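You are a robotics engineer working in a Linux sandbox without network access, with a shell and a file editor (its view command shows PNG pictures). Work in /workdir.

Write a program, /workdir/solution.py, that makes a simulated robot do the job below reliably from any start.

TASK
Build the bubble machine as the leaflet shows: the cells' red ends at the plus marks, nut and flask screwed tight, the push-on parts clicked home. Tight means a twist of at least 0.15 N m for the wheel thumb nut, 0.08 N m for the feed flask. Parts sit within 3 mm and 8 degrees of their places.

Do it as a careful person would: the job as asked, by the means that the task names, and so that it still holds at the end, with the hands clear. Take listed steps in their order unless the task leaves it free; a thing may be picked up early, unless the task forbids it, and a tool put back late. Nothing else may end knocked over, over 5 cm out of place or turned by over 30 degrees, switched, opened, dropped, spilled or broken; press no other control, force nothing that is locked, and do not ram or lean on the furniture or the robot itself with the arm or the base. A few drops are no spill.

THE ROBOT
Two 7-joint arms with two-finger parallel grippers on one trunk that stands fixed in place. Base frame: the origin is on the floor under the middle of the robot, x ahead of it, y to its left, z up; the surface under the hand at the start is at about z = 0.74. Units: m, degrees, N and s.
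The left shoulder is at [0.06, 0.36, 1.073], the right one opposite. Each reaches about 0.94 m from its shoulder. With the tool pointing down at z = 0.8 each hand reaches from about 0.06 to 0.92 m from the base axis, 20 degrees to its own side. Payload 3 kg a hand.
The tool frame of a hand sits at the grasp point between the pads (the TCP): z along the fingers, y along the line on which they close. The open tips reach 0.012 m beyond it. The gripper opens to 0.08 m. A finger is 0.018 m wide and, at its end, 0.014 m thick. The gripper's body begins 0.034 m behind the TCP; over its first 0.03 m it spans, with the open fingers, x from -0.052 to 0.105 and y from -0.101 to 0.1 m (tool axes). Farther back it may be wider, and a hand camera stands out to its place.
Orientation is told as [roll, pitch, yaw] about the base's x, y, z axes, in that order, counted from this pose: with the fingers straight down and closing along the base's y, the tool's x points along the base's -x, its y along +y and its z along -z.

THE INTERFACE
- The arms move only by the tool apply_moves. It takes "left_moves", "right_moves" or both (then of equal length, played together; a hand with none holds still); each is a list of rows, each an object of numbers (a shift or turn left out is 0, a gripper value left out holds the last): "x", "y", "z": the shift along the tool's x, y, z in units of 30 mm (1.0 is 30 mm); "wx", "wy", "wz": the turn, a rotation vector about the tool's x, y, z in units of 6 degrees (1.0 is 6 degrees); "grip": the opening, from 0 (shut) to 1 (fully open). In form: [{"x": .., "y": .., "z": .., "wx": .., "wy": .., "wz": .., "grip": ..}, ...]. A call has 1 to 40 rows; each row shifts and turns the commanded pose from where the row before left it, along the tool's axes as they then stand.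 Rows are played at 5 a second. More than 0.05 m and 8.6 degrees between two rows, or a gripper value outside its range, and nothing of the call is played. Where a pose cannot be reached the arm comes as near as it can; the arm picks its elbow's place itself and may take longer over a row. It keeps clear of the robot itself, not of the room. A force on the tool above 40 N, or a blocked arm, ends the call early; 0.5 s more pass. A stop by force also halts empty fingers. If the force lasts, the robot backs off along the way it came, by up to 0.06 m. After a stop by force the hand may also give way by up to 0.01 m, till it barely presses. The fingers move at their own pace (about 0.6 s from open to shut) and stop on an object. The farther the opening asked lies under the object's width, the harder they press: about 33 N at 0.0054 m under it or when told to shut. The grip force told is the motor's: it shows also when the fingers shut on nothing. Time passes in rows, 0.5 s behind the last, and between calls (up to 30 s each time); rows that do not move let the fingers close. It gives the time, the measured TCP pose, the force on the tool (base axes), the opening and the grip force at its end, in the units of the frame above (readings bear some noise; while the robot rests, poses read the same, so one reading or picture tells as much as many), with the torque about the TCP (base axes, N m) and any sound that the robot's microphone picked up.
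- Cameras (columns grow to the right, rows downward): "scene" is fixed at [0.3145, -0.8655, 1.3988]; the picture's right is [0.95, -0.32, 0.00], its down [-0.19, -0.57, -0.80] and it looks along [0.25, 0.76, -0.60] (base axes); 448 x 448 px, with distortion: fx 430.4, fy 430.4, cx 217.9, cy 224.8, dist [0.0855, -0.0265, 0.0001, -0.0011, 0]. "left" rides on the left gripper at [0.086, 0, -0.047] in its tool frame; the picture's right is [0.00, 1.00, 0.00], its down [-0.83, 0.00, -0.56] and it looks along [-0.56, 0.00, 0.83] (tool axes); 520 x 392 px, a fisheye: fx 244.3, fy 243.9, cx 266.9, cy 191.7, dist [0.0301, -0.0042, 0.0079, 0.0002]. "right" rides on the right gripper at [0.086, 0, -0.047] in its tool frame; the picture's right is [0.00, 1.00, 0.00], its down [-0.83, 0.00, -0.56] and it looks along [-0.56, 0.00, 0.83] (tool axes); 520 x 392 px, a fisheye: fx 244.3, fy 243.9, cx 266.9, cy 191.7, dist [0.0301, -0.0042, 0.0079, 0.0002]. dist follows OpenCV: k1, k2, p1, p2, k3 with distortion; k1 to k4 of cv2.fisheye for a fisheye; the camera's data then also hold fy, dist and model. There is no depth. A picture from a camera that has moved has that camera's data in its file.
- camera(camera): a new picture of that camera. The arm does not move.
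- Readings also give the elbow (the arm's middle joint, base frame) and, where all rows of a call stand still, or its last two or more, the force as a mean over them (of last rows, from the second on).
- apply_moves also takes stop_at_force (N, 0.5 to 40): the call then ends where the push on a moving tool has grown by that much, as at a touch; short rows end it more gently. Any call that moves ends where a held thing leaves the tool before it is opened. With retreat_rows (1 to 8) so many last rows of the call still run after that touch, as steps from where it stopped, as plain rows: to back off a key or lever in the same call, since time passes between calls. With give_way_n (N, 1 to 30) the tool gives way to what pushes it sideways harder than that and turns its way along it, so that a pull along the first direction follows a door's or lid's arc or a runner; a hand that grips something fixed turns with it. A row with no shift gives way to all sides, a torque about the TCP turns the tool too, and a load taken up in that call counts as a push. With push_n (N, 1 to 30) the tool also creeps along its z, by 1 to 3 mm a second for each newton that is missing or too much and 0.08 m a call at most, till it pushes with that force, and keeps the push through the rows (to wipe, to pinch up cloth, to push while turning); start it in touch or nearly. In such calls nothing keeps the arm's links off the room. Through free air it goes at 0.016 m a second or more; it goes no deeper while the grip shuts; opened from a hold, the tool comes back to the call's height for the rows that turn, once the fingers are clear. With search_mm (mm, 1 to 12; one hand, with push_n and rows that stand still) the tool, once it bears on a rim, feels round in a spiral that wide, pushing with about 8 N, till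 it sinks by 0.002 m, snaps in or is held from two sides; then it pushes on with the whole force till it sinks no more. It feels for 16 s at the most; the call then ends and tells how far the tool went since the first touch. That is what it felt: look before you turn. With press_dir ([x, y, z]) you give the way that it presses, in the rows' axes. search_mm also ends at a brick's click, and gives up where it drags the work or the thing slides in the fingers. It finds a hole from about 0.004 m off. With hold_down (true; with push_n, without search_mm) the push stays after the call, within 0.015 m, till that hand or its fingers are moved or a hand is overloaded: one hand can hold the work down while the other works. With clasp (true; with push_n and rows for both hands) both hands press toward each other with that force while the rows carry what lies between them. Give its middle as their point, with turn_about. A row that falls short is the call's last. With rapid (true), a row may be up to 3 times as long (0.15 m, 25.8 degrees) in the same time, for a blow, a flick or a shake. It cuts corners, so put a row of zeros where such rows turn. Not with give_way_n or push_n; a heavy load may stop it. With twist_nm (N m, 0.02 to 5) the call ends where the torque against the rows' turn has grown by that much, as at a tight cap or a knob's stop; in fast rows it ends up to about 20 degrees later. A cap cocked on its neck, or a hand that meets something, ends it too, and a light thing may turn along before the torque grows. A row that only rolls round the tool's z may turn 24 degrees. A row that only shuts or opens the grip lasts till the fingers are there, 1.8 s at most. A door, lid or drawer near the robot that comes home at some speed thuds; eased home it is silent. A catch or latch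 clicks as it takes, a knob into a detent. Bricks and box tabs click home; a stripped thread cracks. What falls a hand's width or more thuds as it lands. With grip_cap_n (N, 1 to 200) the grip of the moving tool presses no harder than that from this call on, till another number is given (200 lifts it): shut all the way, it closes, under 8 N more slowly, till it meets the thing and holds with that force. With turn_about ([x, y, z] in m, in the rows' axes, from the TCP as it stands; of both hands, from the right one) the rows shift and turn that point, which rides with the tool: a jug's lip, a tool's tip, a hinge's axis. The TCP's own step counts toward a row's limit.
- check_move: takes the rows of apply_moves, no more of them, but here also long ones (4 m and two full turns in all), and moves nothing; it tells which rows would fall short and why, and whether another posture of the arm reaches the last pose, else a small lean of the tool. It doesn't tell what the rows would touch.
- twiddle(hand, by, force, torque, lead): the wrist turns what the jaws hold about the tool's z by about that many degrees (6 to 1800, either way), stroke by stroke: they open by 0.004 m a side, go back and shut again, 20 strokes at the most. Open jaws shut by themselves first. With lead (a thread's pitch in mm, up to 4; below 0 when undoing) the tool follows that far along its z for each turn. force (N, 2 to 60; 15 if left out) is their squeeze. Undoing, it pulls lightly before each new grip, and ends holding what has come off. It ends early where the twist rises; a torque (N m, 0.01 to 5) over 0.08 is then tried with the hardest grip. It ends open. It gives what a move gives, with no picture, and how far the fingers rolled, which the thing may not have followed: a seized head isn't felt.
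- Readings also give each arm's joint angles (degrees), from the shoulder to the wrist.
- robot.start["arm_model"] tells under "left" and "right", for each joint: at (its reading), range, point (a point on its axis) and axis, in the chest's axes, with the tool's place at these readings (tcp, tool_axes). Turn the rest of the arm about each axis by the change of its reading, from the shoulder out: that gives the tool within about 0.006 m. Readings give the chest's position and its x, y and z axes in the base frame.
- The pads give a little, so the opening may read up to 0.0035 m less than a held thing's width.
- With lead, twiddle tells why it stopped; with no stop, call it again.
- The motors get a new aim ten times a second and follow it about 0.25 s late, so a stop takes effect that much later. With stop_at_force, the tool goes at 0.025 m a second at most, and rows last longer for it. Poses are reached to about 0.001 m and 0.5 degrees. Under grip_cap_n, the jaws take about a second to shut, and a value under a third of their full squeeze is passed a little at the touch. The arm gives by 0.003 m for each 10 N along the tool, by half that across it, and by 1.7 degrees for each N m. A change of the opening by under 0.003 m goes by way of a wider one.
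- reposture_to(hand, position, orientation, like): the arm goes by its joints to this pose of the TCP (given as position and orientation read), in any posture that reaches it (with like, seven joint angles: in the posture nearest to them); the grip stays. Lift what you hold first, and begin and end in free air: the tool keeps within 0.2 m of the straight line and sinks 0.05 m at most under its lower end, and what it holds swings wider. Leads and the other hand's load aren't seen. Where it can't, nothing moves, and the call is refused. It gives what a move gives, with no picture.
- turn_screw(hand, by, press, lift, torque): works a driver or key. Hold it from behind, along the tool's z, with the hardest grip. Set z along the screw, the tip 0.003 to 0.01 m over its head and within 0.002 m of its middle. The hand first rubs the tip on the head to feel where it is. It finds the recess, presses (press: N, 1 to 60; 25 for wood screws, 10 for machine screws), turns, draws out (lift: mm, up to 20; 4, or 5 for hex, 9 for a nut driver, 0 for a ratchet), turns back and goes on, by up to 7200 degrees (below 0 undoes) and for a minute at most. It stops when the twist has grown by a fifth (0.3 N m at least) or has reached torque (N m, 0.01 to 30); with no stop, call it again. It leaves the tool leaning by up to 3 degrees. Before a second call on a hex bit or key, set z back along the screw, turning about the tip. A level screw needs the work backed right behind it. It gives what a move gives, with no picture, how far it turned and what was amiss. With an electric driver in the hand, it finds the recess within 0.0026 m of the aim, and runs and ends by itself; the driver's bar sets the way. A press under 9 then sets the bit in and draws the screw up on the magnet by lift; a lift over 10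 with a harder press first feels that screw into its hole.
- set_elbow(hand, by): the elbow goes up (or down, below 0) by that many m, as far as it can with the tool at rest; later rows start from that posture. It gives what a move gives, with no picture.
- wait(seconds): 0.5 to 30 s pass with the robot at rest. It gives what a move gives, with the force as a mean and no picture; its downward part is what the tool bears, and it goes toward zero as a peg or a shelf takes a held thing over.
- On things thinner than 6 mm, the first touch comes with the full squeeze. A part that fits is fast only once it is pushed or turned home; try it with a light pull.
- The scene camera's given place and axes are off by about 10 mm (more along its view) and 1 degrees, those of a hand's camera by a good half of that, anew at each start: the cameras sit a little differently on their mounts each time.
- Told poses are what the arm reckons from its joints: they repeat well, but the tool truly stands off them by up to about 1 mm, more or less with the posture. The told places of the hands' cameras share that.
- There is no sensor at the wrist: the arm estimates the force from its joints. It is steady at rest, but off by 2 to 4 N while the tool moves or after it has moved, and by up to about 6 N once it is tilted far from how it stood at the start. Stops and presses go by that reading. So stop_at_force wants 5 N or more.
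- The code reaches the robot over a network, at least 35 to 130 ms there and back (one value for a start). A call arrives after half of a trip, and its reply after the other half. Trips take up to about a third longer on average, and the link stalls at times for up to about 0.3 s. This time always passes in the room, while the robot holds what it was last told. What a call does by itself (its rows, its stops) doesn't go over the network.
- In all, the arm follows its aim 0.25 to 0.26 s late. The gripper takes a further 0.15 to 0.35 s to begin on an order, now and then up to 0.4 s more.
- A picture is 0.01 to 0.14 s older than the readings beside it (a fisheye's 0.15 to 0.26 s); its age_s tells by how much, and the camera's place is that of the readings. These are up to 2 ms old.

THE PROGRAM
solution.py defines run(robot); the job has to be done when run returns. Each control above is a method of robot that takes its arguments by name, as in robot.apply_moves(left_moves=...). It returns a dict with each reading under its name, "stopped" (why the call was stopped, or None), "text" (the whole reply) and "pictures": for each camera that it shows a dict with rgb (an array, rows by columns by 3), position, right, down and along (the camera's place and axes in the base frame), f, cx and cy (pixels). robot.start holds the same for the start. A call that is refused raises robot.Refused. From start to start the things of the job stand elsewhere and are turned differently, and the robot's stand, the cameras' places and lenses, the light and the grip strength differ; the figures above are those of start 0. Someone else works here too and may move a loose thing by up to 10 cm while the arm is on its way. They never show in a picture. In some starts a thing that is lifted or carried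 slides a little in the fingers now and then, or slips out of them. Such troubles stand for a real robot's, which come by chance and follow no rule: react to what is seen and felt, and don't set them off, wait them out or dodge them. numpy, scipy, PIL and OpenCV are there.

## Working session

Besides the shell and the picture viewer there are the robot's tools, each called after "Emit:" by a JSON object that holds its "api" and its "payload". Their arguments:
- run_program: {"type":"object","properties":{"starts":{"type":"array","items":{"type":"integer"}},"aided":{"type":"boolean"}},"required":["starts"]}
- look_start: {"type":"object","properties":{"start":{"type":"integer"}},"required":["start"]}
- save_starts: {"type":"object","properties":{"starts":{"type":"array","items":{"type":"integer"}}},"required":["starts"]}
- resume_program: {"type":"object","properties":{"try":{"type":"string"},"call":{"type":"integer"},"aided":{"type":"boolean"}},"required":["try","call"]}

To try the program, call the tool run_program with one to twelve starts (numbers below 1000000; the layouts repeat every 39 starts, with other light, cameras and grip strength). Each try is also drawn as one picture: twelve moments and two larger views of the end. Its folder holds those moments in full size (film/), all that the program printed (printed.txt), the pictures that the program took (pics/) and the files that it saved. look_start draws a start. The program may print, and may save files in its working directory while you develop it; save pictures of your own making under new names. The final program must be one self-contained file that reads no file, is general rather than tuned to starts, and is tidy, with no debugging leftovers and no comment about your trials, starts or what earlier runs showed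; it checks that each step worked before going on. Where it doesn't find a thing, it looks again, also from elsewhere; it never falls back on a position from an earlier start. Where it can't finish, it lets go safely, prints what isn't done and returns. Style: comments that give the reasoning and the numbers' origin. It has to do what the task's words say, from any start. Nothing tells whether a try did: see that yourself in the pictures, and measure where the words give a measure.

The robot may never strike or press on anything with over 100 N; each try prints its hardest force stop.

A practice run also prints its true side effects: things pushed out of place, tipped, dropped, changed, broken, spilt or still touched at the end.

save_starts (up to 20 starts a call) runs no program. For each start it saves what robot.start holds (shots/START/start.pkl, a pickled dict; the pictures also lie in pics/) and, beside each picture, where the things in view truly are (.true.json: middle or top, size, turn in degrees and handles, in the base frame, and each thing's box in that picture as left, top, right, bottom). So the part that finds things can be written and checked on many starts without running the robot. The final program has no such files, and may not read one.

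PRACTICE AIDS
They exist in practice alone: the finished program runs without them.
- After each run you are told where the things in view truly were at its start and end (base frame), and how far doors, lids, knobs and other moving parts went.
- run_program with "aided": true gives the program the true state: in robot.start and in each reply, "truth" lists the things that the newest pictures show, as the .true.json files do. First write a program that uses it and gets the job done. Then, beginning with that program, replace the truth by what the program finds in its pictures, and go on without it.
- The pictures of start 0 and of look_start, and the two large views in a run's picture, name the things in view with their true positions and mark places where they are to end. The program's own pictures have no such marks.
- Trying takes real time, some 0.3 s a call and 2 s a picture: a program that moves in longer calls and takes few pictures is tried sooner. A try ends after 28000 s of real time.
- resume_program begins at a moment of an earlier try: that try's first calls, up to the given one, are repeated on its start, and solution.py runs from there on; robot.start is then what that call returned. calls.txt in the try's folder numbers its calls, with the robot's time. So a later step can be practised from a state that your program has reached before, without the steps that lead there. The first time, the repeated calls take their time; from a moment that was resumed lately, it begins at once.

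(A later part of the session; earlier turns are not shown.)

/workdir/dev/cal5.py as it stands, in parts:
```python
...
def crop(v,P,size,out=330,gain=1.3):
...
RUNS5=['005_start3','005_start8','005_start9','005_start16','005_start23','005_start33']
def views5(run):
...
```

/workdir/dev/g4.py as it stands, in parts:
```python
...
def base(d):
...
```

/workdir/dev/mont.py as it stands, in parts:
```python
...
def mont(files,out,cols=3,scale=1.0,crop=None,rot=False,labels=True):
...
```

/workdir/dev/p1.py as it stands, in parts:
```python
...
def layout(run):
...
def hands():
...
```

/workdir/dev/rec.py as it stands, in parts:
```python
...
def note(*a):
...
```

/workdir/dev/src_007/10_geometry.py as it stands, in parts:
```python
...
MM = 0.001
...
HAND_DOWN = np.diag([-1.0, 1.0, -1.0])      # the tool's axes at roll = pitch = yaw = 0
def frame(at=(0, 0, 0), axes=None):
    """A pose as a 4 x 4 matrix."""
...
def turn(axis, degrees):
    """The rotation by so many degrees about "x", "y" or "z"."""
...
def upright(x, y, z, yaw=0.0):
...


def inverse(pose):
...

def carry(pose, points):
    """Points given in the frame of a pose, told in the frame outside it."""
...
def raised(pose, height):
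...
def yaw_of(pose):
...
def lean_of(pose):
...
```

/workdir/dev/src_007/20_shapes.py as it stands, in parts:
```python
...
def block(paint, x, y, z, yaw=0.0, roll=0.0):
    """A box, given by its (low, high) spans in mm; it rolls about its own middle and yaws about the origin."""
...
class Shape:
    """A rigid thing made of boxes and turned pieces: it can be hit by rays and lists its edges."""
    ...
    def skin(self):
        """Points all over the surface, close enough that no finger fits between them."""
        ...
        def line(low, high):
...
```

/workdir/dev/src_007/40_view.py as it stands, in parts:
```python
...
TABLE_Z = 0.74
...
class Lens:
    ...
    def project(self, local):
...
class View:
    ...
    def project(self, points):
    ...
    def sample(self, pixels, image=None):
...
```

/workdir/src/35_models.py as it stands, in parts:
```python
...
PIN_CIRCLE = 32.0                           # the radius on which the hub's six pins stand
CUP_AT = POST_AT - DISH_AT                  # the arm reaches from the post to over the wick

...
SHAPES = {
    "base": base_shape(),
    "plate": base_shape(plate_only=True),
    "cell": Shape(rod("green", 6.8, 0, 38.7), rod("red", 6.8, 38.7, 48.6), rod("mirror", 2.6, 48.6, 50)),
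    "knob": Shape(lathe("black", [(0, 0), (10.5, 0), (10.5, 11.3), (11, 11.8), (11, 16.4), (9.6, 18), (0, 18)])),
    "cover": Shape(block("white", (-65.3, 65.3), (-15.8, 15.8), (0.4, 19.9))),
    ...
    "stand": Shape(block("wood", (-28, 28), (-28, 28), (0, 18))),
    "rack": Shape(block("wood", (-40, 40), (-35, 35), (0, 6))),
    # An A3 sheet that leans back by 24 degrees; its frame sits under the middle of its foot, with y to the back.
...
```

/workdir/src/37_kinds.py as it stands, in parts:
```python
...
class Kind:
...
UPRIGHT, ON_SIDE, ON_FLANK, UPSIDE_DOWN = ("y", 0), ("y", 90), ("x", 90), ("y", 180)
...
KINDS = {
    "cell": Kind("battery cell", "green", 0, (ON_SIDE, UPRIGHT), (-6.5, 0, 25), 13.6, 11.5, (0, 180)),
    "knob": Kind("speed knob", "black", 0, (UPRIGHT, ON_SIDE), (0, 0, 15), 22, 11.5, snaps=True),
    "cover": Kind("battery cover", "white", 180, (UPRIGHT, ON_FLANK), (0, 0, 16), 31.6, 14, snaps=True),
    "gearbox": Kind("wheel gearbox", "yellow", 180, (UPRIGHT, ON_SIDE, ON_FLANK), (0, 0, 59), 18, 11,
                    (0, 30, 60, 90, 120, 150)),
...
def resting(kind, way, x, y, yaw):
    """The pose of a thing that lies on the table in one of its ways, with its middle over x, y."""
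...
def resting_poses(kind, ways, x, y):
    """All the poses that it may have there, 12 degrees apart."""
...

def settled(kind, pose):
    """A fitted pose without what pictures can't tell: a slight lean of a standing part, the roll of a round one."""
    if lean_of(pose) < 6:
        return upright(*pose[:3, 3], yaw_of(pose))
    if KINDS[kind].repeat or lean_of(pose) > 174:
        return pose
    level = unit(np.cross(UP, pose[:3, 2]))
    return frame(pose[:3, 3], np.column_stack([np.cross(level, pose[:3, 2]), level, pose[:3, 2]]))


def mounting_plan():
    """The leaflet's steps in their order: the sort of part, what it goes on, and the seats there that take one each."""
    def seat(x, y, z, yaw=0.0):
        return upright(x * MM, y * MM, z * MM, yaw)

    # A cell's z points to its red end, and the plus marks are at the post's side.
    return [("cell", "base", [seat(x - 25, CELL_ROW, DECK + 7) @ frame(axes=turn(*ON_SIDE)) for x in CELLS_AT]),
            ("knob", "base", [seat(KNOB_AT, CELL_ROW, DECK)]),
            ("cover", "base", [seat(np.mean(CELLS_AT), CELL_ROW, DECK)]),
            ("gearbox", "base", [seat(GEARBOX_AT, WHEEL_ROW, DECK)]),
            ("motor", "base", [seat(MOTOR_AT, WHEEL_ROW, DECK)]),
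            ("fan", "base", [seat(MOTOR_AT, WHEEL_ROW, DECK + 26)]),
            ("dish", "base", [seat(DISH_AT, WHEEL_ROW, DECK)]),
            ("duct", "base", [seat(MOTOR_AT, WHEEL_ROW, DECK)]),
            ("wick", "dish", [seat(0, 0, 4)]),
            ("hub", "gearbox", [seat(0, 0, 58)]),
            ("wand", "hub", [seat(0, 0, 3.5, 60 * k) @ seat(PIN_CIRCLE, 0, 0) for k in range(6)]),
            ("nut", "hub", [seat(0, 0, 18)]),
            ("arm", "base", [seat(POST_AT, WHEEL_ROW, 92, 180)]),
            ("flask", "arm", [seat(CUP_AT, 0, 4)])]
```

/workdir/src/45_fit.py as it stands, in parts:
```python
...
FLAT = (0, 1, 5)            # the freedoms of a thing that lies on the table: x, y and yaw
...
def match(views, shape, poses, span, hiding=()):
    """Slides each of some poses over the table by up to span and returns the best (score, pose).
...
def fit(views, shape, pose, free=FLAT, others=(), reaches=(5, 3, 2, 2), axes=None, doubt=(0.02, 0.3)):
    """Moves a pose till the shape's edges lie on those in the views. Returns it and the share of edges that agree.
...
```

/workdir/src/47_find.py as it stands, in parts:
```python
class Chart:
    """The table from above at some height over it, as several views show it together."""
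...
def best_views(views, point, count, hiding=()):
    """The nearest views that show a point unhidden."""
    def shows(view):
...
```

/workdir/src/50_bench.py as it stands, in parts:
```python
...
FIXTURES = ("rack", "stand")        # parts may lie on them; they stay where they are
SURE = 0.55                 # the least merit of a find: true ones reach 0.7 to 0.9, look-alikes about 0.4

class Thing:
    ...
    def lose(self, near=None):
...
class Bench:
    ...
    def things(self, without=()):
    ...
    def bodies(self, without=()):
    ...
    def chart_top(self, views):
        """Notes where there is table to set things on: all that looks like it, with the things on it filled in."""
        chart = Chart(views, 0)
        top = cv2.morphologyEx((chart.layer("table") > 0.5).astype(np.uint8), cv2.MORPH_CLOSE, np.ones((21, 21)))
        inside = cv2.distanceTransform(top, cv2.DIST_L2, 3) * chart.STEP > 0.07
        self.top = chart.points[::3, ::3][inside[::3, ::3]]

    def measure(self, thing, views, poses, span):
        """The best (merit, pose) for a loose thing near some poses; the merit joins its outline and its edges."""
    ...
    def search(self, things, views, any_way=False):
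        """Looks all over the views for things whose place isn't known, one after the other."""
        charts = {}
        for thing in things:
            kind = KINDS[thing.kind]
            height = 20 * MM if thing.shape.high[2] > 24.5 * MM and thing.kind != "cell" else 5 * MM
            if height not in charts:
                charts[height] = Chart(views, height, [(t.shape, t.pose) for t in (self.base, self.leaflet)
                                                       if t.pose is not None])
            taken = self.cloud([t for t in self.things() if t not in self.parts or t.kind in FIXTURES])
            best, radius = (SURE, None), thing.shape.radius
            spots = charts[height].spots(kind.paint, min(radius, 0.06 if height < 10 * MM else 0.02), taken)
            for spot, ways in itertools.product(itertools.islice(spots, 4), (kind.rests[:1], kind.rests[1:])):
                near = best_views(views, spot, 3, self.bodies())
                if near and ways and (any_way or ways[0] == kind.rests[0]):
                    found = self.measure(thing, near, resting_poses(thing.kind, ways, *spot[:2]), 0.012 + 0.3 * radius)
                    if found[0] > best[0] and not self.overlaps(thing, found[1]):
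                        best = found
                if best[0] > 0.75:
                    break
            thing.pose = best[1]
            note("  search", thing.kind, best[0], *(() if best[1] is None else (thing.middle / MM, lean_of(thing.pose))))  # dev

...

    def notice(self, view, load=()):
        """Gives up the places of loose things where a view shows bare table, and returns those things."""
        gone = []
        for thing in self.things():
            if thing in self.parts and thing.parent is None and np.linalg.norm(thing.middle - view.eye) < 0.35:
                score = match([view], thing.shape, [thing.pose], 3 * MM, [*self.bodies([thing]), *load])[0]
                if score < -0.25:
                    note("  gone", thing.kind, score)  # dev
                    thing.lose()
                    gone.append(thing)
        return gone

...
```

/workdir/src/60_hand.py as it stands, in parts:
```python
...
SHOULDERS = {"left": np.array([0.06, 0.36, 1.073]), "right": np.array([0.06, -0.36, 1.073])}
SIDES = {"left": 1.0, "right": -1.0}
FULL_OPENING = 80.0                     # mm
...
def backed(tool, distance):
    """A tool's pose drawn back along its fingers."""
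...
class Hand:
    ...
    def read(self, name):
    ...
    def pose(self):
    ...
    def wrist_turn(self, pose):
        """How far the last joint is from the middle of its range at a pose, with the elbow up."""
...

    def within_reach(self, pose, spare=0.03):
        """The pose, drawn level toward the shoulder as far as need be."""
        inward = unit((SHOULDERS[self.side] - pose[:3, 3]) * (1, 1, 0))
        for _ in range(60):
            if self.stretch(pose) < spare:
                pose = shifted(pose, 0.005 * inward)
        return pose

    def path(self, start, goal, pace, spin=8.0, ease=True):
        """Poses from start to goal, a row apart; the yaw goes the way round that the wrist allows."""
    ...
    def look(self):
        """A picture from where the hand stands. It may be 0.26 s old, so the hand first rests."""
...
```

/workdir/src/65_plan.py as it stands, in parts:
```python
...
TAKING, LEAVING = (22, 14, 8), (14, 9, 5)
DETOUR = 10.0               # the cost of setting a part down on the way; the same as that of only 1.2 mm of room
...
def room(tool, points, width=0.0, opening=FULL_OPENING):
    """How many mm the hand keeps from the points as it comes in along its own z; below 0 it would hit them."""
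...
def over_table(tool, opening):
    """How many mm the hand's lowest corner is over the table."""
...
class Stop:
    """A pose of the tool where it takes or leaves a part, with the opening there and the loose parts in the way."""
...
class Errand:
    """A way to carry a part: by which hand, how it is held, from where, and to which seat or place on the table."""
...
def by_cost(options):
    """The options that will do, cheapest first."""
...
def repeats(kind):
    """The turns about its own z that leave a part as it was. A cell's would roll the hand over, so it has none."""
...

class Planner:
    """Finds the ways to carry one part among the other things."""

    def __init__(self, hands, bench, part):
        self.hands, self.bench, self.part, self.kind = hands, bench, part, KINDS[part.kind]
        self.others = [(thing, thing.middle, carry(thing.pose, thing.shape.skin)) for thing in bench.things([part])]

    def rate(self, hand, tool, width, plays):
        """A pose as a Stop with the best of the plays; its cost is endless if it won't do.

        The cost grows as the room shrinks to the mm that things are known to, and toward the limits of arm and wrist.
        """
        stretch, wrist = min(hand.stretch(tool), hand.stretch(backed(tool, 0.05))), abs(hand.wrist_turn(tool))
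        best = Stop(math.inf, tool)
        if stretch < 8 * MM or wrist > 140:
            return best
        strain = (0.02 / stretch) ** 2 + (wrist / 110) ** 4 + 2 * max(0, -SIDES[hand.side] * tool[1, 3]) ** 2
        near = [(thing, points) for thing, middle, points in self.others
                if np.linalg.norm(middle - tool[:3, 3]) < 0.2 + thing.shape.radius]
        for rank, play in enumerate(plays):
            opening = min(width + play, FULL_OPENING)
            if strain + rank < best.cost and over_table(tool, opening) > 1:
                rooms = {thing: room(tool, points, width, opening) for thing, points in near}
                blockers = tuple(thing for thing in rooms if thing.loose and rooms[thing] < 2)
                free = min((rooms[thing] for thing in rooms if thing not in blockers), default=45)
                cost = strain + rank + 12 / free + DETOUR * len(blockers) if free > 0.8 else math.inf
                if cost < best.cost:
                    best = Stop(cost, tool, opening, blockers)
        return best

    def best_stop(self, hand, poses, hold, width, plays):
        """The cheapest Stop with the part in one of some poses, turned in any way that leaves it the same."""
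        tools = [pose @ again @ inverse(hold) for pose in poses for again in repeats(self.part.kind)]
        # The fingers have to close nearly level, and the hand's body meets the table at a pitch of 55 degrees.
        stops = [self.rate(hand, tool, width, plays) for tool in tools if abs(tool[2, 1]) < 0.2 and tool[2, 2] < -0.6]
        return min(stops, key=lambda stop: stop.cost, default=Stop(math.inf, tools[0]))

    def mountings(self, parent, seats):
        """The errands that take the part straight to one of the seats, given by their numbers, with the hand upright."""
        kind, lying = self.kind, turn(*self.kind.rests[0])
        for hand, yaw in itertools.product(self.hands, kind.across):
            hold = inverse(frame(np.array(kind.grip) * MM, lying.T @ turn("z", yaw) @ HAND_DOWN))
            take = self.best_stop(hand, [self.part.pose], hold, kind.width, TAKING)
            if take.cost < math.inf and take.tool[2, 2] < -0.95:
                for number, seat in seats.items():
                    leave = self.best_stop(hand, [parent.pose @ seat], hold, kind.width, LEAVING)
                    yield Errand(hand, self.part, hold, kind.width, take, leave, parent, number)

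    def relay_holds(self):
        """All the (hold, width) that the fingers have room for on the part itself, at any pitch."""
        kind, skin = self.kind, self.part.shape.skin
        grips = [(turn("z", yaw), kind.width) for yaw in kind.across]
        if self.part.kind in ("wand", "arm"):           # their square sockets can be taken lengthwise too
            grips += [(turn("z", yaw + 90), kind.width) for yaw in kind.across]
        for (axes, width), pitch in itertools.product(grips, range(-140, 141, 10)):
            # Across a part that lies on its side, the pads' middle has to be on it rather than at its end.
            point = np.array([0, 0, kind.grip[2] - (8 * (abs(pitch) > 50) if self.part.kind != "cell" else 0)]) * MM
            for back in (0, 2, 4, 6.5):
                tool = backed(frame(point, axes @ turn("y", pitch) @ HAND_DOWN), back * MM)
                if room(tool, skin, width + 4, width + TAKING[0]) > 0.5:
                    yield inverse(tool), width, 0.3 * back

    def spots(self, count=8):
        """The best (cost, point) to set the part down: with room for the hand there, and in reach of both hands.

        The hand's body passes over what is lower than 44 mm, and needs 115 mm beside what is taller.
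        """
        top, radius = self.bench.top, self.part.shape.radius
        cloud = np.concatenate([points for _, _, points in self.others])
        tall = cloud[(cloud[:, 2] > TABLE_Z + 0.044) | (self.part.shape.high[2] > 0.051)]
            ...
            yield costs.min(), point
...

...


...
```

View /workdir/v/a.png

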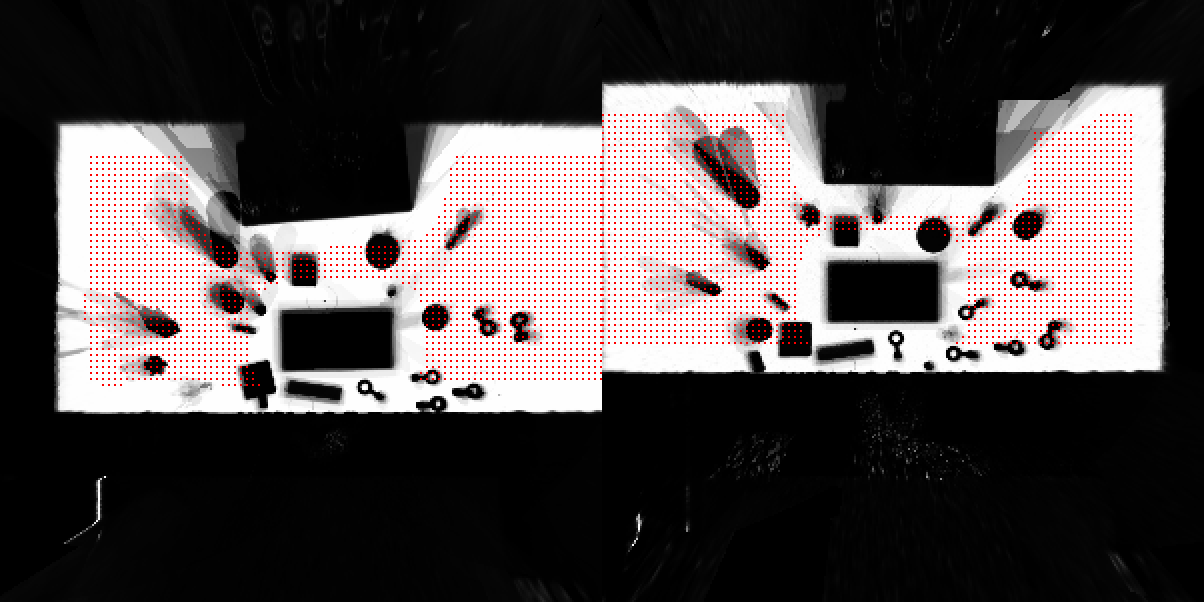

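```bash
cd /workdir/dev && cat > p3.py <<'E'
from p1 import *
ims=[]
for run,pt in (('005_start3',(.5295,.004)),('005_start8',(.487,.374)),('005_start23',(.527,.17)),('005_start9',(.386,.231))):
    V,B=views5(run);W=layout(run);P=np.array([*pt,.75])
    print(run,[(p.kind,(p.middle/MM).round(0),round(yaw_of(p.pose))) for p in W.parts if p.kind in FIXTURES])
    for v in best_views(V,P,2): ims.append(crop(v,P,.16,300))
mont(ims,'../v/a.png',4)
E
python p3.py
```

```text
005_start3 [('rack', array([507.,   3., 743.]), 4), ('stand', array([496.,  -1., 749.]), 3)]
005_start8 [('rack', array([500., 255., 743.]), 171), ('stand', array([489., 251., 749.]), 81)]
005_start23 [('rack', array([459., 170., 743.]), 8), ('stand', array([467., 169., 749.]), 8)]
005_start9 [('rack', array([403., 106., 743.]), 14), ('stand', array([406., 104., 749.]), 14)]
```

View /workdir/v/a.png

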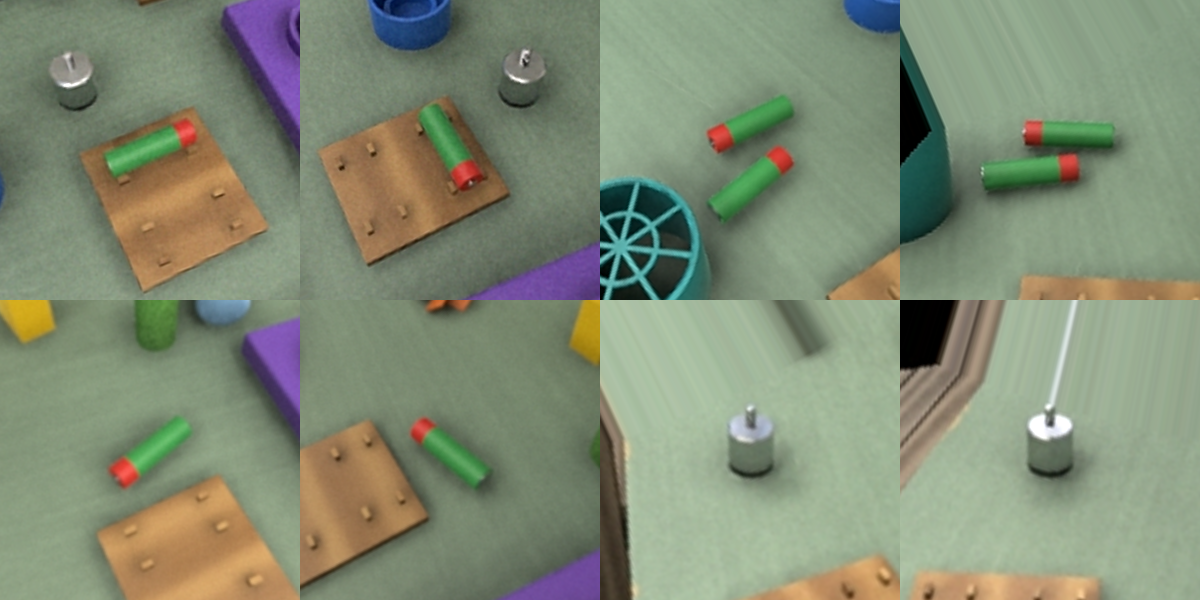

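```bash
cd /workdir/dev && cat > p4.py <<'E'
from p1 import *
ims=[]
def ortho(v,pose,z,size,out=400):
    g=(np.arange(out)/out-.5)*size;pts=carry(pose,np.stack([*np.meshgrid(g,-g),np.full((out,out),z)],-1))
    im=np.clip(v.sample(v.project(pts))[:,:,::-1]*1.3,0,255).astype(np.uint8).copy()
    for k in range(0,out,40): cv2.line(im,(k,0),(k,8),(0,255,255));cv2.line(im,(0,k),(8,k),(0,255,255))
    return im
for run in ('005_start3','005_start33','005_start16'):
    V,B=views5(run);W=layout(run);r=W.parts[2];vs=sorted(V,key=lambda v:np.linalg.norm((v.eye-r.middle)[:2])+9*(not v.shows(v.project(r.middle),40)))
    ims.append(ortho(vs[0],r.pose,.006,.1))
for run in ('005_start3','005_start33','005_start16'):
    V,B=views5(run);W=layout(run);s=W.parts[3];s.pose=None;ch=Chart(V,.01);sp=[p for p in itertools.islice(ch.spots('wood',.035,W.parts[2].pose[:3,3]),4) if np.linalg.norm(p-W.parts[2].middle)>.06][0]
    near=best_views(V,sp,3,W.bodies());m,p=W.measure(s,near,resting_poses('stand',(UPRIGHT,),*sp[:2]),.02);print(m,p[:3,3]);ims.append(ortho(near[0],p,.018,.1))
mont(ims,'../v/a.png',3)
for run in RUNS5:
    V,B=views5(run);W=layout(run);m=W.parts[-1];sp=np.array([.3865,.2308,.76]) if m.pose is None else m.middle;m.pose=None
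    near=best_views(V,sp,3,W.bodies());s,p=match(near,m.shape,resting_poses('motor',(UPRIGHT,),*sp[:2]),.015,W.bodies());print(run,s,fit(near,m.shape,p,FLAT,W.bodies())[1],[round(np.linalg.norm(v.eye-sp),2) for v in near])
E
python p4.py
```

```text
0.9647564006363082 [ 0.66577914 -0.0594926   0.74      ]
0.931905818935141 [ 0.66538892 -0.00997228  0.74      ]
0.9429241433659055 [0.76539321 0.13985216 0.74      ]
005_start3 0.5954889895311043 0.7745571658615137 [np.float64(0.25), np.float64(0.26), np.float64(0.26)]
005_start8 0.5823186260663419 0.7017268445839875 [np.float64(0.25), np.float64(0.32), np.float64(0.32)]
005_start9 0.3075732841148033 0.9012345679012346 [np.float64(0.4), np.float64(0.41), np.float64(0.42)]
005_start16 0.72409816892186 0.6739469578783152 [np.float64(0.22), np.float64(0.23), np.float64(0.26)]
005_start23 0.41998493654115454 0.8472440944881889 [np.float64(0.35), np.float64(0.4), np.float64(0.5)]
005_start33 0.5916630871873667 0.8690476190476191 [np.float64(0.37), np.float64(0.38), np.float64(0.47)]
```

View /workdir/v/a.png

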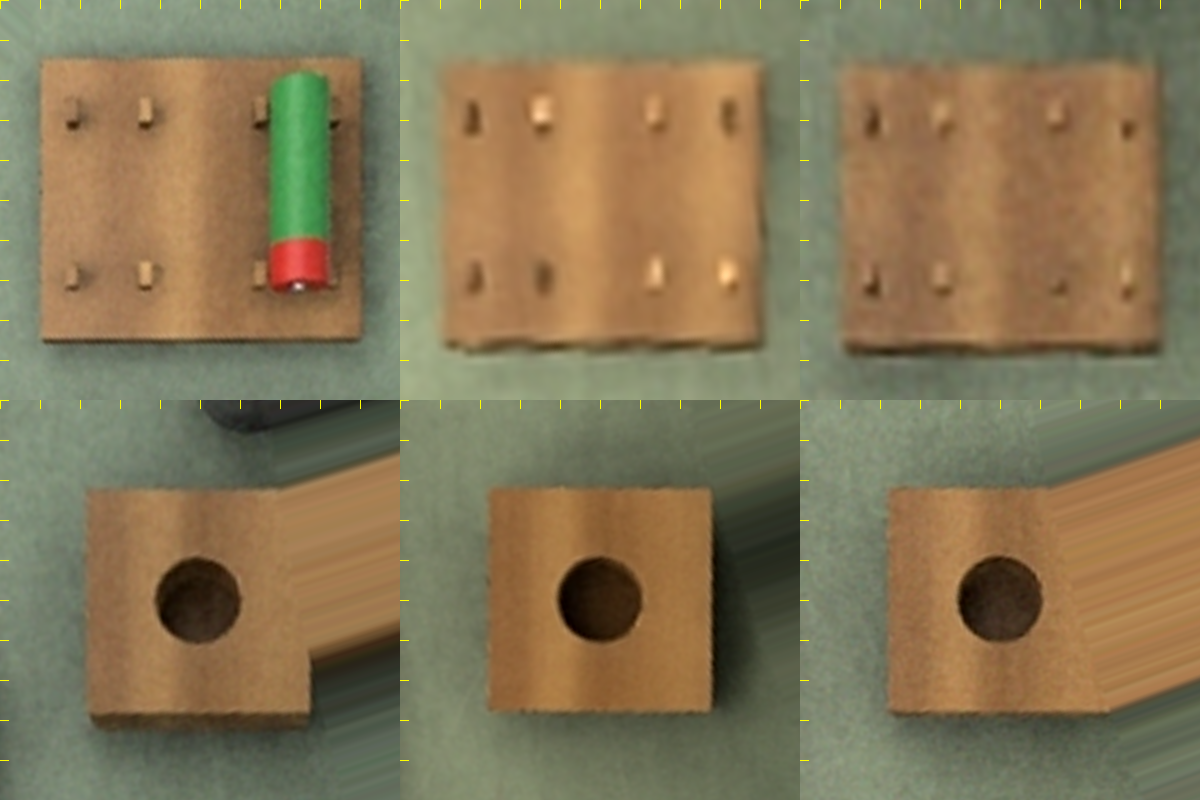

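```bash
cd /workdir && python - <<'E'
def sub(p,a,b,n=1):
    s=open(p).read();assert s.count(a)>=1,(p,a);open(p,'w').write(s.replace(a,b) if n==0 else s.replace(a,b,n))
def between(p,a,b,new):
    s=open(p).read();i=s.index(a);j=s.index(b,i) if b else len(s);open(p,'w').write(s[:i]+new+s[j:])
open('/workdir/dev/ed.py','w').write('''def sub(p,a,b,n=1):
    p='/workdir/src/'+p+'.py';s=open(p).read();assert s.count(a)>=1,(p,a);open(p,'w').write(s.replace(a,b) if n==0 else s.replace(a,b,n))
def between(p,a,b,new):
    p='/workdir/src/'+p+'.py';s=open(p).read();i=s.index(a);j=s.index(b,i) if b else len(s);open(p,'w').write(s[:i]+new+s[j:])
''')
import sys;sys.path.insert(0,'dev');from ed import *
sub('35_models','''    "rack": Shape(block("wood", (-40, 40), (-35, 35), (0, 6))),''','''    "rack": Shape(block("wood", (-40, 40), (-35, 35), (0, RACK_TOP)),
                  *[block("wood", (x - 1.5, x + 1.5), (y - 3, y + 3), (RACK_TOP, 10))
                    for x in (-32, -14, 14, 32) for y in (-20, 20)]),''')
sub('35_models','''CUP_AT = POST''','''RACK_TOP = 6.0
CUP_AT = POST''')
between('37_kinds','def settled','def mounting_plan','''def settled(kind, pose):
    """A fitted pose without what pictures can't tell: a lean of a few degrees, a mm of height, a round part's roll."""
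    lean, shape = lean_of(pose), SHAPES[kind]
    if lean < 6:
        height = pose[2, 3] - TABLE_Z
        return upright(*pose[:2, 3], TABLE_Z + (height if height > 2.5 * MM else 0), yaw_of(pose))
    if KINDS[kind].repeat or lean > 174:
        return pose
    middle, bearing = carry(pose, shape.middle), math.degrees(math.atan2(pose[1, 2], pose[0, 2]))
    if kind == "cell" and abs(lean - 90) < 3:
        level = resting(kind, ON_SIDE, *middle[:2], bearing)
        return raised(level, RACK_TOP * MM if middle[2] - level[2, 3] > RACK_TOP / 2 * MM else 0)
    return frame(middle, turn("z", bearing) @ turn("y", lean)) @ frame(-shape.middle)


''')
between('50_bench','            taken = self.cloud([t','    def notice','''            # Parts may lie on fixtures, but no two parts share their room, nor two fixtures.
            taken = self.cloud([t for t in self.things()
                                if t not in self.parts or (t.kind in FIXTURES) != (thing.kind in FIXTURES)])
            best, radius = (DOUBTFUL, None), thing.shape.radius
            spots = charts[height].spots(kind.paint, min(radius, 0.06 if height < 10 * MM else 0.02), taken)
            for spot, ways in itertools.product(itertools.islice(spots, 4), (kind.rests[:1], kind.rests[1:])):
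                near = best_views(views, spot, 3, self.bodies())
                if near and ways and (any_way or ways[0] == kind.rests[0]):
                    merit, pose = self.measure(thing, near, resting_poses(thing.kind, ways, *spot[:2]),
                                               0.012 + 0.3 * radius)
                    away = KDTree(np.vstack([taken, [9, 9, 9]])).query(carry(pose, thing.shape.skin))[0]
                    if merit > best[0] and np.mean(away < 4 * MM) < 0.3:
                        best = merit, pose
                if best[0] > 0.75:
                    break
            thing.pose = best[1]
            note("  search", thing.kind, best[0], *(() if best[1] is None else (thing.middle / MM, lean_of(thing.pose))))  # dev
            if DOUBTFUL < best[0] < SURE:
                thing.lose()

''')
sub('50_bench','''SURE = 0.55                 # the least merit of a find: true ones reach 0.7 to 0.9, look-alikes about 0.4''','''# The merits of finds: true ones reach 0.7 to 0.9 and look-alikes about 0.4. A doubtful one gets a closer look.
SURE, DOUBTFUL = 0.55, 0.4''')
sub('50_bench','chart.STEP > 0.07','chart.STEP > 0.05')
sub('60_hand','''    def within_reach(''','''    def strain(self, pose):
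        """A cost that grows toward the limits of arm and wrist at a pose and on the way in, and is endless beyond."""
        stretch, wrist = min(self.stretch(pose), self.stretch(backed(pose, 0.05))), abs(self.wrist_turn(pose))
        if stretch < 8 * MM or wrist > 152:
            return math.inf
        return (0.02 / stretch) ** 2 + (wrist / 110) ** 4 + 2 * max(0, -SIDES[self.side] * pose[1, 3]) ** 2

    def within_reach(''')
between('65_plan','class Planner:',None,'''class Planner:
    """Finds the ways to carry one part among the other things, in the end to one of some numbered seats on a parent."""

    def __init__(self, hands, bench, part, parent=None, seats=None):
        self.hands, self.bench, self.part, self.parent, self.kind = hands, bench, part, parent, KINDS[part.kind]
        self.others = [(thing, thing.middle, carry(thing.pose, thing.shape.skin)) for thing in bench.things([part])]
        # The ways to finish: by which hand, with which hold, at which Stop and seat. The hand is upright then.
        self.endings, lying = [], turn(*self.kind.rests[0])
        for hand, yaw, number in itertools.product(hands, self.kind.across, seats or ()):
            hold = inverse(frame(np.array(self.kind.grip) * MM, lying.T @ turn("z", yaw) @ HAND_DOWN))
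            leave = self.best_stop(hand, parent.pose @ seats[number], hold, self.kind.width, LEAVING)
            if leave.cost < math.inf:
                self.endings.append((hand, hold, leave, number))

    def rate(self, hand, tool, width, plays):
        """A pose as a Stop with the best of the plays. Its cost grows as the room shrinks to what things are known to."""
        strain, best = hand.strain(tool), Stop(math.inf, tool)
        near = [(thing, points) for thing, middle, points in self.others
                if np.linalg.norm(middle - tool[:3, 3]) < 0.2 + thing.shape.radius]
        for rank, play in enumerate(plays):
            opening = min(width + play, FULL_OPENING)
            if strain + rank < best.cost and over_table(tool, opening) > 1:
                rooms = {thing: room(tool, points, width, opening) for thing, points in near}
                blockers = tuple(thing for thing in rooms if thing.loose and rooms[thing] < 2)
                free = min((rooms[thing] for thing in rooms if thing not in blockers), default=45)
                cost = strain + rank + 12 / free + DETOUR * len(blockers) if free > 0.8 else math.inf
                if cost < best.cost:
                    best = Stop(cost, tool, opening, blockers)
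        return best

    def tools(self, pose, hold):
        """The tool's poses for a hold on the part, with that turned in any way that leaves it the same."""
        tools = [pose @ again @ inverse(hold) for again in repeats(self.part.kind)]
        # The fingers have to close nearly level, and the hand's body meets the table at a pitch of 55 degrees.
        return [tool for tool in tools if abs(tool[2, 1]) < 0.2 and tool[2, 2] < -0.6]

    def best_stop(self, hand, pose, hold, width, plays):
        stops = by_cost(self.rate(hand, tool, width, plays) for tool in self.tools(pose, hold))
        return stops[0] if stops else Stop(math.inf, pose @ inverse(hold))

    def mountings(self):
        """The errands that take the part straight to a seat."""
        for hand, hold, leave, number in self.endings:
            take = self.best_stop(hand, self.part.pose, hold, self.kind.width, TAKING)
            if take.tool[2, 2] < -0.95:
                yield Errand(hand, self.part, hold, self.kind.width, take, leave, self.parent, number)

    def relay_holds(self):
        """All the (hold, width, cost) that the fingers have room for on the part itself, at any pitch."""
        kind, pitches = self.kind, range(-140, 141, 10)
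        if self.part.kind == "cell":        # anywhere along it, or between its ends
            grips = [(frame((0, 0, z * MM), turn("z", yaw) @ turn("y", pitch)), kind.width, abs(z - 25) / 10)
                     for z in (25, 12, 38) for yaw in kind.across for pitch in pitches]
            grips += [(frame((0, 0, 25 * MM), turn("y", -90) @ turn("z", yaw) @ turn("y", pitch)), 50, 1)
                      for yaw in (90, -90) for pitch in range(-40, 41, 10)]
        else:
            # Square sockets can be taken lengthwise too. On a part that lies on its side the pads go 8 mm farther in.
            yaws = (0, 90, 180, 270) if kind.repeat == 360 else kind.across
            grips = [(frame((0, 0, (kind.grip[2] - 8 * (abs(pitch) > 50)) * MM), turn("z", yaw) @ turn("y", pitch)),
                      kind.width, 0) for yaw in yaws for pitch in pitches]
        for (grip, width, cost), back in itertools.product(grips, (0, 2, 4, 6.5, 8.5)):
            tool = backed(grip @ frame(axes=HAND_DOWN), back * MM)
            if room(tool, self.part.shape.skin, width + 4, width + TAKING[0]) > 0.5:
                yield inverse(tool), width, cost + 0.3 * back

    def spots(self, hand, count=8):
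        """The best (cost, point) to set the part down: with room round it, and in reach for this and the next errand.

        The hand's body passes over what is lower than 44 mm, and needs 115 mm beside what is taller.
        """
        top, radius = self.bench.top, self.part.shape.radius
        cloud = np.concatenate([points for _, _, points in self.others])
        tall = cloud[(cloud[:, 2] > TABLE_Z + 0.044) | (self.part.shape.high[2] > 0.051)]
        near, near_tall = (KDTree(points[:, :2]).query(top[:, :2])[0] for points in (cloud, tall))
        out = {one: np.linalg.norm((top - SHOULDERS[one.side])[:, :2], axis=1) for one in self.hands}
        far = np.maximum(out[hand], np.min([out[one] for one, *_ in self.endings or [(hand,)]], axis=0))
        way = np.linalg.norm(top - self.part.middle, axis=1)
        costs = (100 * np.maximum(0, radius + 0.04 - near) + 60 * np.maximum(0, 0.115 - near_tall)
                 + 100 * np.maximum(0, far - 0.75) + 2 * way)
        costs[(near < radius + 0.012) | (way < 0.05)] = math.inf
        while count and costs.min() < math.inf:
            point, count = top[costs.argmin()], count - 1
            yield costs.min(), point
            costs[np.linalg.norm(top - point, axis=1) < 0.05] = math.inf

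    def relays(self):
        """The errands that set the part down at a free spot, the way up that it is mounted."""
        shape, name = self.part.shape, self.part.kind
        foot = np.linalg.norm(shape.skin[shape.skin[:, 2] < 2 * MM, :2], axis=1).max()
        # A squat round part rights itself from 15 degrees, half the lean at which it would topple.
        leans = [0] if self.kind.repeat or foot < 0.6 * shape.middle[2] else [0, -15, 15]
        ways = [resting(name, ("y", self.kind.rests[0][1] + lean), 0, 0, 0) for lean in leans]
        holds = []
        for hold, width, cost in self.relay_holds():
            fitting = [way for way in ways if any(over_table(tool, width) > 1 for tool in [way @ inverse(hold)]
                                                  if abs(tool[2, 1]) < 0.1 and tool[2, 2] < -0.6)]
            holds += [(hold, width, cost, way) for way in fitting[:1]]

        @functools.cache
        def onward(x, y, yaw):
            """The cost of what would be left to do with the part set down so."""
            pose = upright(x, y, 0, yaw) @ ways[0]
            return min((hand.strain(tool) + leave.cost for hand, hold, leave, _ in self.endings
                        for tool in self.tools(pose, hold)), default=math.inf if self.parent else 0)

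        for hand in self.hands:
            takes = []
            for hold, width, cost, way in holds:
                take = self.best_stop(hand, self.part.pose, hold, width, TAKING)
                take.cost += cost + 4 * (1 + take.tool[2, 2])
                takes += [(take, hold, width, way)] if take.cost < math.inf else []
            takes.sort(key=lambda entry: entry[0].cost)
            for (cost, (x, y, _)), (take, hold, width, way) in itertools.product(self.spots(hand), takes[:4]):
                for yaw in range(0, 360, 30):
                    leave = self.rate(hand, upright(x, y, 0, yaw) @ way @ inverse(hold), width, LEAVING)
                    leave.cost += cost + onward(x, y, yaw % (360 if name == "cell" else self.kind.repeat or 30))
                    yield Errand(hand, self.part, hold, width, take, leave)


def next_errand(hands, bench, parts, parent, seats):
    """What to do next to get one of some like parts onto one of some seats, or None.

    A part that lies too far out or on its side is first set down elsewhere, and so is one that stands in the way.
    """
    planners = [Planner(hands, bench, part, parent, seats) for part in parts]
    errands = by_cost(errand for planner in planners for errand in planner.mountings())
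    if not errands or errands[0].blockers:
        errands = by_cost([*errands, *(errand for planner in planners for errand in planner.relays())])
    clearings = {}
    for errand in errands:
        if not errand.blockers:
            return errand
        for blocker in errand.blockers:
            if blocker not in clearings:
                clearings[blocker] = by_cost(e for e in Planner(hands, bench, blocker).relays() if not e.blockers)
            if clearings[blocker]:
                return clearings[blocker][0]
    return None
''')
E
cd dev; rm lay_*.pkl; time python p1.py
```

```text
005_start3 2491 [ 0.38 -0.75] [0.99 0.5 ] []
7s cell:r2+2 cell:r6+2 knob:r0+1 cover:r1+4 gearbox:l0+0 motor:r0+1 fan:r0+0 dish:r0+1 duct:l0+1 wick:r1+1 hub:r0+2 wand:r0+3 wand:r1+3 wand:r0+6 wand:r0+6 wand:r1+6 [wand r4+7 [ 0.66 -0.19]>[ 0.7  -0.27] 10>10] wand:r1+7 nut:r0+1 arm:r1+5 flask:r1+0
005_start8 2732 [ 0.38 -0.6 ] [0.99 0.75] []
9s [cell l5+0 [0.5  0.39]>[0.55 0.48] 10>10] cell:l1+2 cell:l3+2 knob:r0+2 cover:l5+4 gearbox:l0+0 motor:l1+1 fan:l1+0 dish:l0+5 duct:l0+1 wick:r0+1 hub:r1+2 wand:r0+3 wand:r0+3 wand:r0+6 wand:r0+6 wand:r1+6 wand:r1+6 nut:r0+1 ARM!NONE flask:l0+1
005_start9 2638 [ 0.38 -0.75] [0.99 0.56] ['motor']
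14s cell:r13+2 [wick l0+1 [0.58 0.1 ]>[0.68 0.33] 0>0] cell:l4+2 knob:r1+1 cover:r2+4 gearbox:l0+0 MOTOR!NONE fan:l0+0 dish:r1+1 duct:l0+1 wick:l0+1 hub:r1+2 wand:r0+3 wand:r0+3 wand:r0+6 wand:r1+6 wand:r1+6 wand:r0+7 nut:r0+1 arm:r1+2 flask:l0+0
005_start16 2682 [ 0.48 -0.6 ] [1.1  0.75] []
14s cell:l2+2 cell:l2+2 knob:l0+2 cover:l1+4 gearbox:l0+0 motor:l0+1 fan:l1+0 dish:l0+4 [duct l1+1 [0.86 0.39]>[0.8  0.42] 20>20] duct:l0+1 wick:l0+1 hub:r1+2 wand:r0+3 wand:r0+3 wand:l0+6 wand:r0+6 wand:r1+6 wand:l1+6 nut:r0+1 arm:r1+2 [flask l2+1 [0.81 0.06]>[0.74 0.3 ] 10>10] flask:l0+0
005_start23 2760 [ 0.38 -0.75] [0.99 0.6 ] []
16s cell:l1+2 [cell l5+2 [0.53 0.17]>[0.52 0.38] 0>0] cell:l0+2 knob:l1+1 cover:r1+4 gearbox:l0+0 motor:l0+1 fan:l0+0 dish:r1+1 duct:l0+1 wick:r0+1 hub:r0+2 wand:r0+3 wand:r0+3 wand:r1+6 wand:r1+6 [wand r1+7 [ 0.39 -0.17]>[ 0.42 -0.26] 0>0] wand:r0+6 [wand r2+7 [ 0.55 -0.24]>[ 0.54 -0.29] 20>20] wand:r1+7 nut:r0+1 [arm r1+4 [ 0.7  -0.12]>[ 0.69 -0.18] 10>10] arm:r1+2 FLASK!NONE
005_start33 2649 [ 0.38 -0.75] [0.99 0.56] []
8s cell:l1+2 [cell l2+3 [0.51 0.16]>[0.55 0.2 ] 0>0] cell:r1+2 knob:r0+1 cover:r1+4 gearbox:r0+0 motor:l0+1 fan:l0+0 dish:r1+1 duct:l0+1 wick:r0+1 hub:r0+2 wand:r0+3 wand:r0+3 wand:r0+6 wand:r0+6 wand:l1+6 [wand r2+7 [ 0.52 -0.28]>[ 0.52 -0.33] 20>20] wand:r1+6 nut:r0+1 [arm r6+3 [ 0.7  -0.11]>[ 0.69 -0.33] 20>20] arm:r0+2 flask:l0+0
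real	3m53.092s
user	3m49.939s
sys	0m1.600s
```

```bash
cd /workdir/dev && cat > p5.py <<'E'
from p1 import *
H=hands()
W=layout('005_start8');p=[p for p in W.parts if p.kind=='arm'][0];print(p.middle,yaw_of(p.pose),lean_of(p.pose),W.leaflet.pose[:3,3],yaw_of(W.leaflet.pose),W.base.pose[:3,3])
P=Planner(H,W,p,W.base,{0:mounting_plan()[-2][2][0]});print([(h.side,l.cost) for h,_,l,_ in P.endings])
for hold,w,c in P.relay_holds():
    for t in P.tools(p.pose,hold):
        if over_table(t,30)>1 and abs(c)<1.5: print(round(c,1),round(180-lean_of(t)),round(yaw_of(t)),[round(h.strain(t),1) for h in H],{k.kind:round(room(t,q,w,w+8),1) for k,m,q in P.others if room(t,q,w,w+8)<3})
W=layout('005_start23');p=[p for p in W.parts if p.kind=='flask'][0];print(p.middle,p.pose.round(2))
P=Planner(H,W,p);way=resting('flask',UPRIGHT,0,0,0)
for hold,w,c in P.relay_holds():
    for t in P.tools(p.pose,hold):
        if c in(0,.6) and abs(t[2,1])<.05: print(round(c,1),round(180-lean_of(t)),round(yaw_of(t)),round(over_table(t,50)),'leave',round(180-lean_of(way@inverse(hold))),round(over_table(way@inverse(hold),40)),[round(h.strain(t),1) for h in H],{k.kind:round(room(t,q,w,w+8),1) for k,m,q in P.others if room(t,q,w,w+8)<3})
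E
python p5.py | awk 'NR<22 || /leave [3-5]. / || /\[\[/ || /^ \[/' | head -70
```

```text
[0.641133   0.04930233 0.748     ] -44.68535937618917 0.0 [0.77663143 0.07284559 0.74      ] -88.0 [0.50302043 0.02826955 0.73980476]
[('right', 2.456211356437129), ('left', np.float64(2.480345563861498))]
0.6 30 135 [np.float64(1.8), 0.0] {'base': -9.3}
1.2 30 135 [np.float64(1.9), 0.0] {'base': -9.3}
0.6 20 135 [np.float64(1.8), 0.0] {'base': -1.0}
1.2 20 135 [np.float64(1.8), 0.0] {'base': -0.2}
0.0 10 135 [np.float64(1.8), 0.0] {}
0.6 10 135 [np.float64(1.8), 0.0] {}
1.2 10 135 [np.float64(1.8), 0.0] {}
0.0 0 135 [np.float64(1.8), 0.0] {}
0.6 0 135 [np.float64(1.8), 0.0] {}
1.2 0 135 [np.float64(1.8), 0.0] {}
0.0 10 135 [np.float64(1.8), 0.0] {}
0.6 10 135 [np.float64(1.8), 0.0] {}
1.2 10 135 [np.float64(1.8), 0.0] {}
0.6 20 135 [np.float64(1.9), 0.1] {}
1.2 20 135 [np.float64(1.9), 0.1] {}
0.6 30 135 [np.float64(1.9), 0.3] {}
1.2 30 135 [np.float64(1.9), 0.3] {}
0.6 40 135 [np.float64(2.0), inf] {'leaflet': -11.3}
1.2 40 135 [np.float64(2.0), inf] {'leaflet': -11.3}
[0.63443611 0.08035672 0.75775733] [[-0.02 -0.42 -0.91  0.66]
 [ 0.01 -0.91  0.42  0.07]
 [-1.    0.    0.03  0.76]
 [ 0.    0.    0.    1.  ]]
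0.0 39 -25 3 leave 50 0 [np.float64(0.2), 2.2] {'base': -0.5, 'wick': -14.8}
0.6 39 -25 5 leave 50 1 [np.float64(0.2), 2.2] {'base': 0.7, 'wick': -13.8}
0.0 49 -25 4 leave 40 19 [np.float64(0.2), 2.2] {'base': -5.5, 'wick': -16.7}
0.6 49 -25 5 leave 40 20 [np.float64(0.2), 2.2] {'base': -4.5, 'wick': -14.7}
0.0 49 155 -29 leave 40 35 [np.float64(1.0), 0.0] {'base': -5.5, 'rack': -13.7, 'wick': -16.7, 'cell': -2.6}
0.6 49 155 -28 leave 40 37 [np.float64(1.0), 0.0] {'base': -4.5, 'rack': -13.7, 'wick': -14.7, 'cell': -2.6}
0.0 39 155 -10 leave 50 35 [np.float64(1.0), 0.0] {'base': -0.5, 'rack': -0.4, 'wick': -14.8, 'cell': -2.6}
0.6 39 155 -9 leave 50 37 [np.float64(1.0), 0.0] {'base': 0.7, 'rack': -0.4, 'wick': -13.8, 'cell': -2.6}
```

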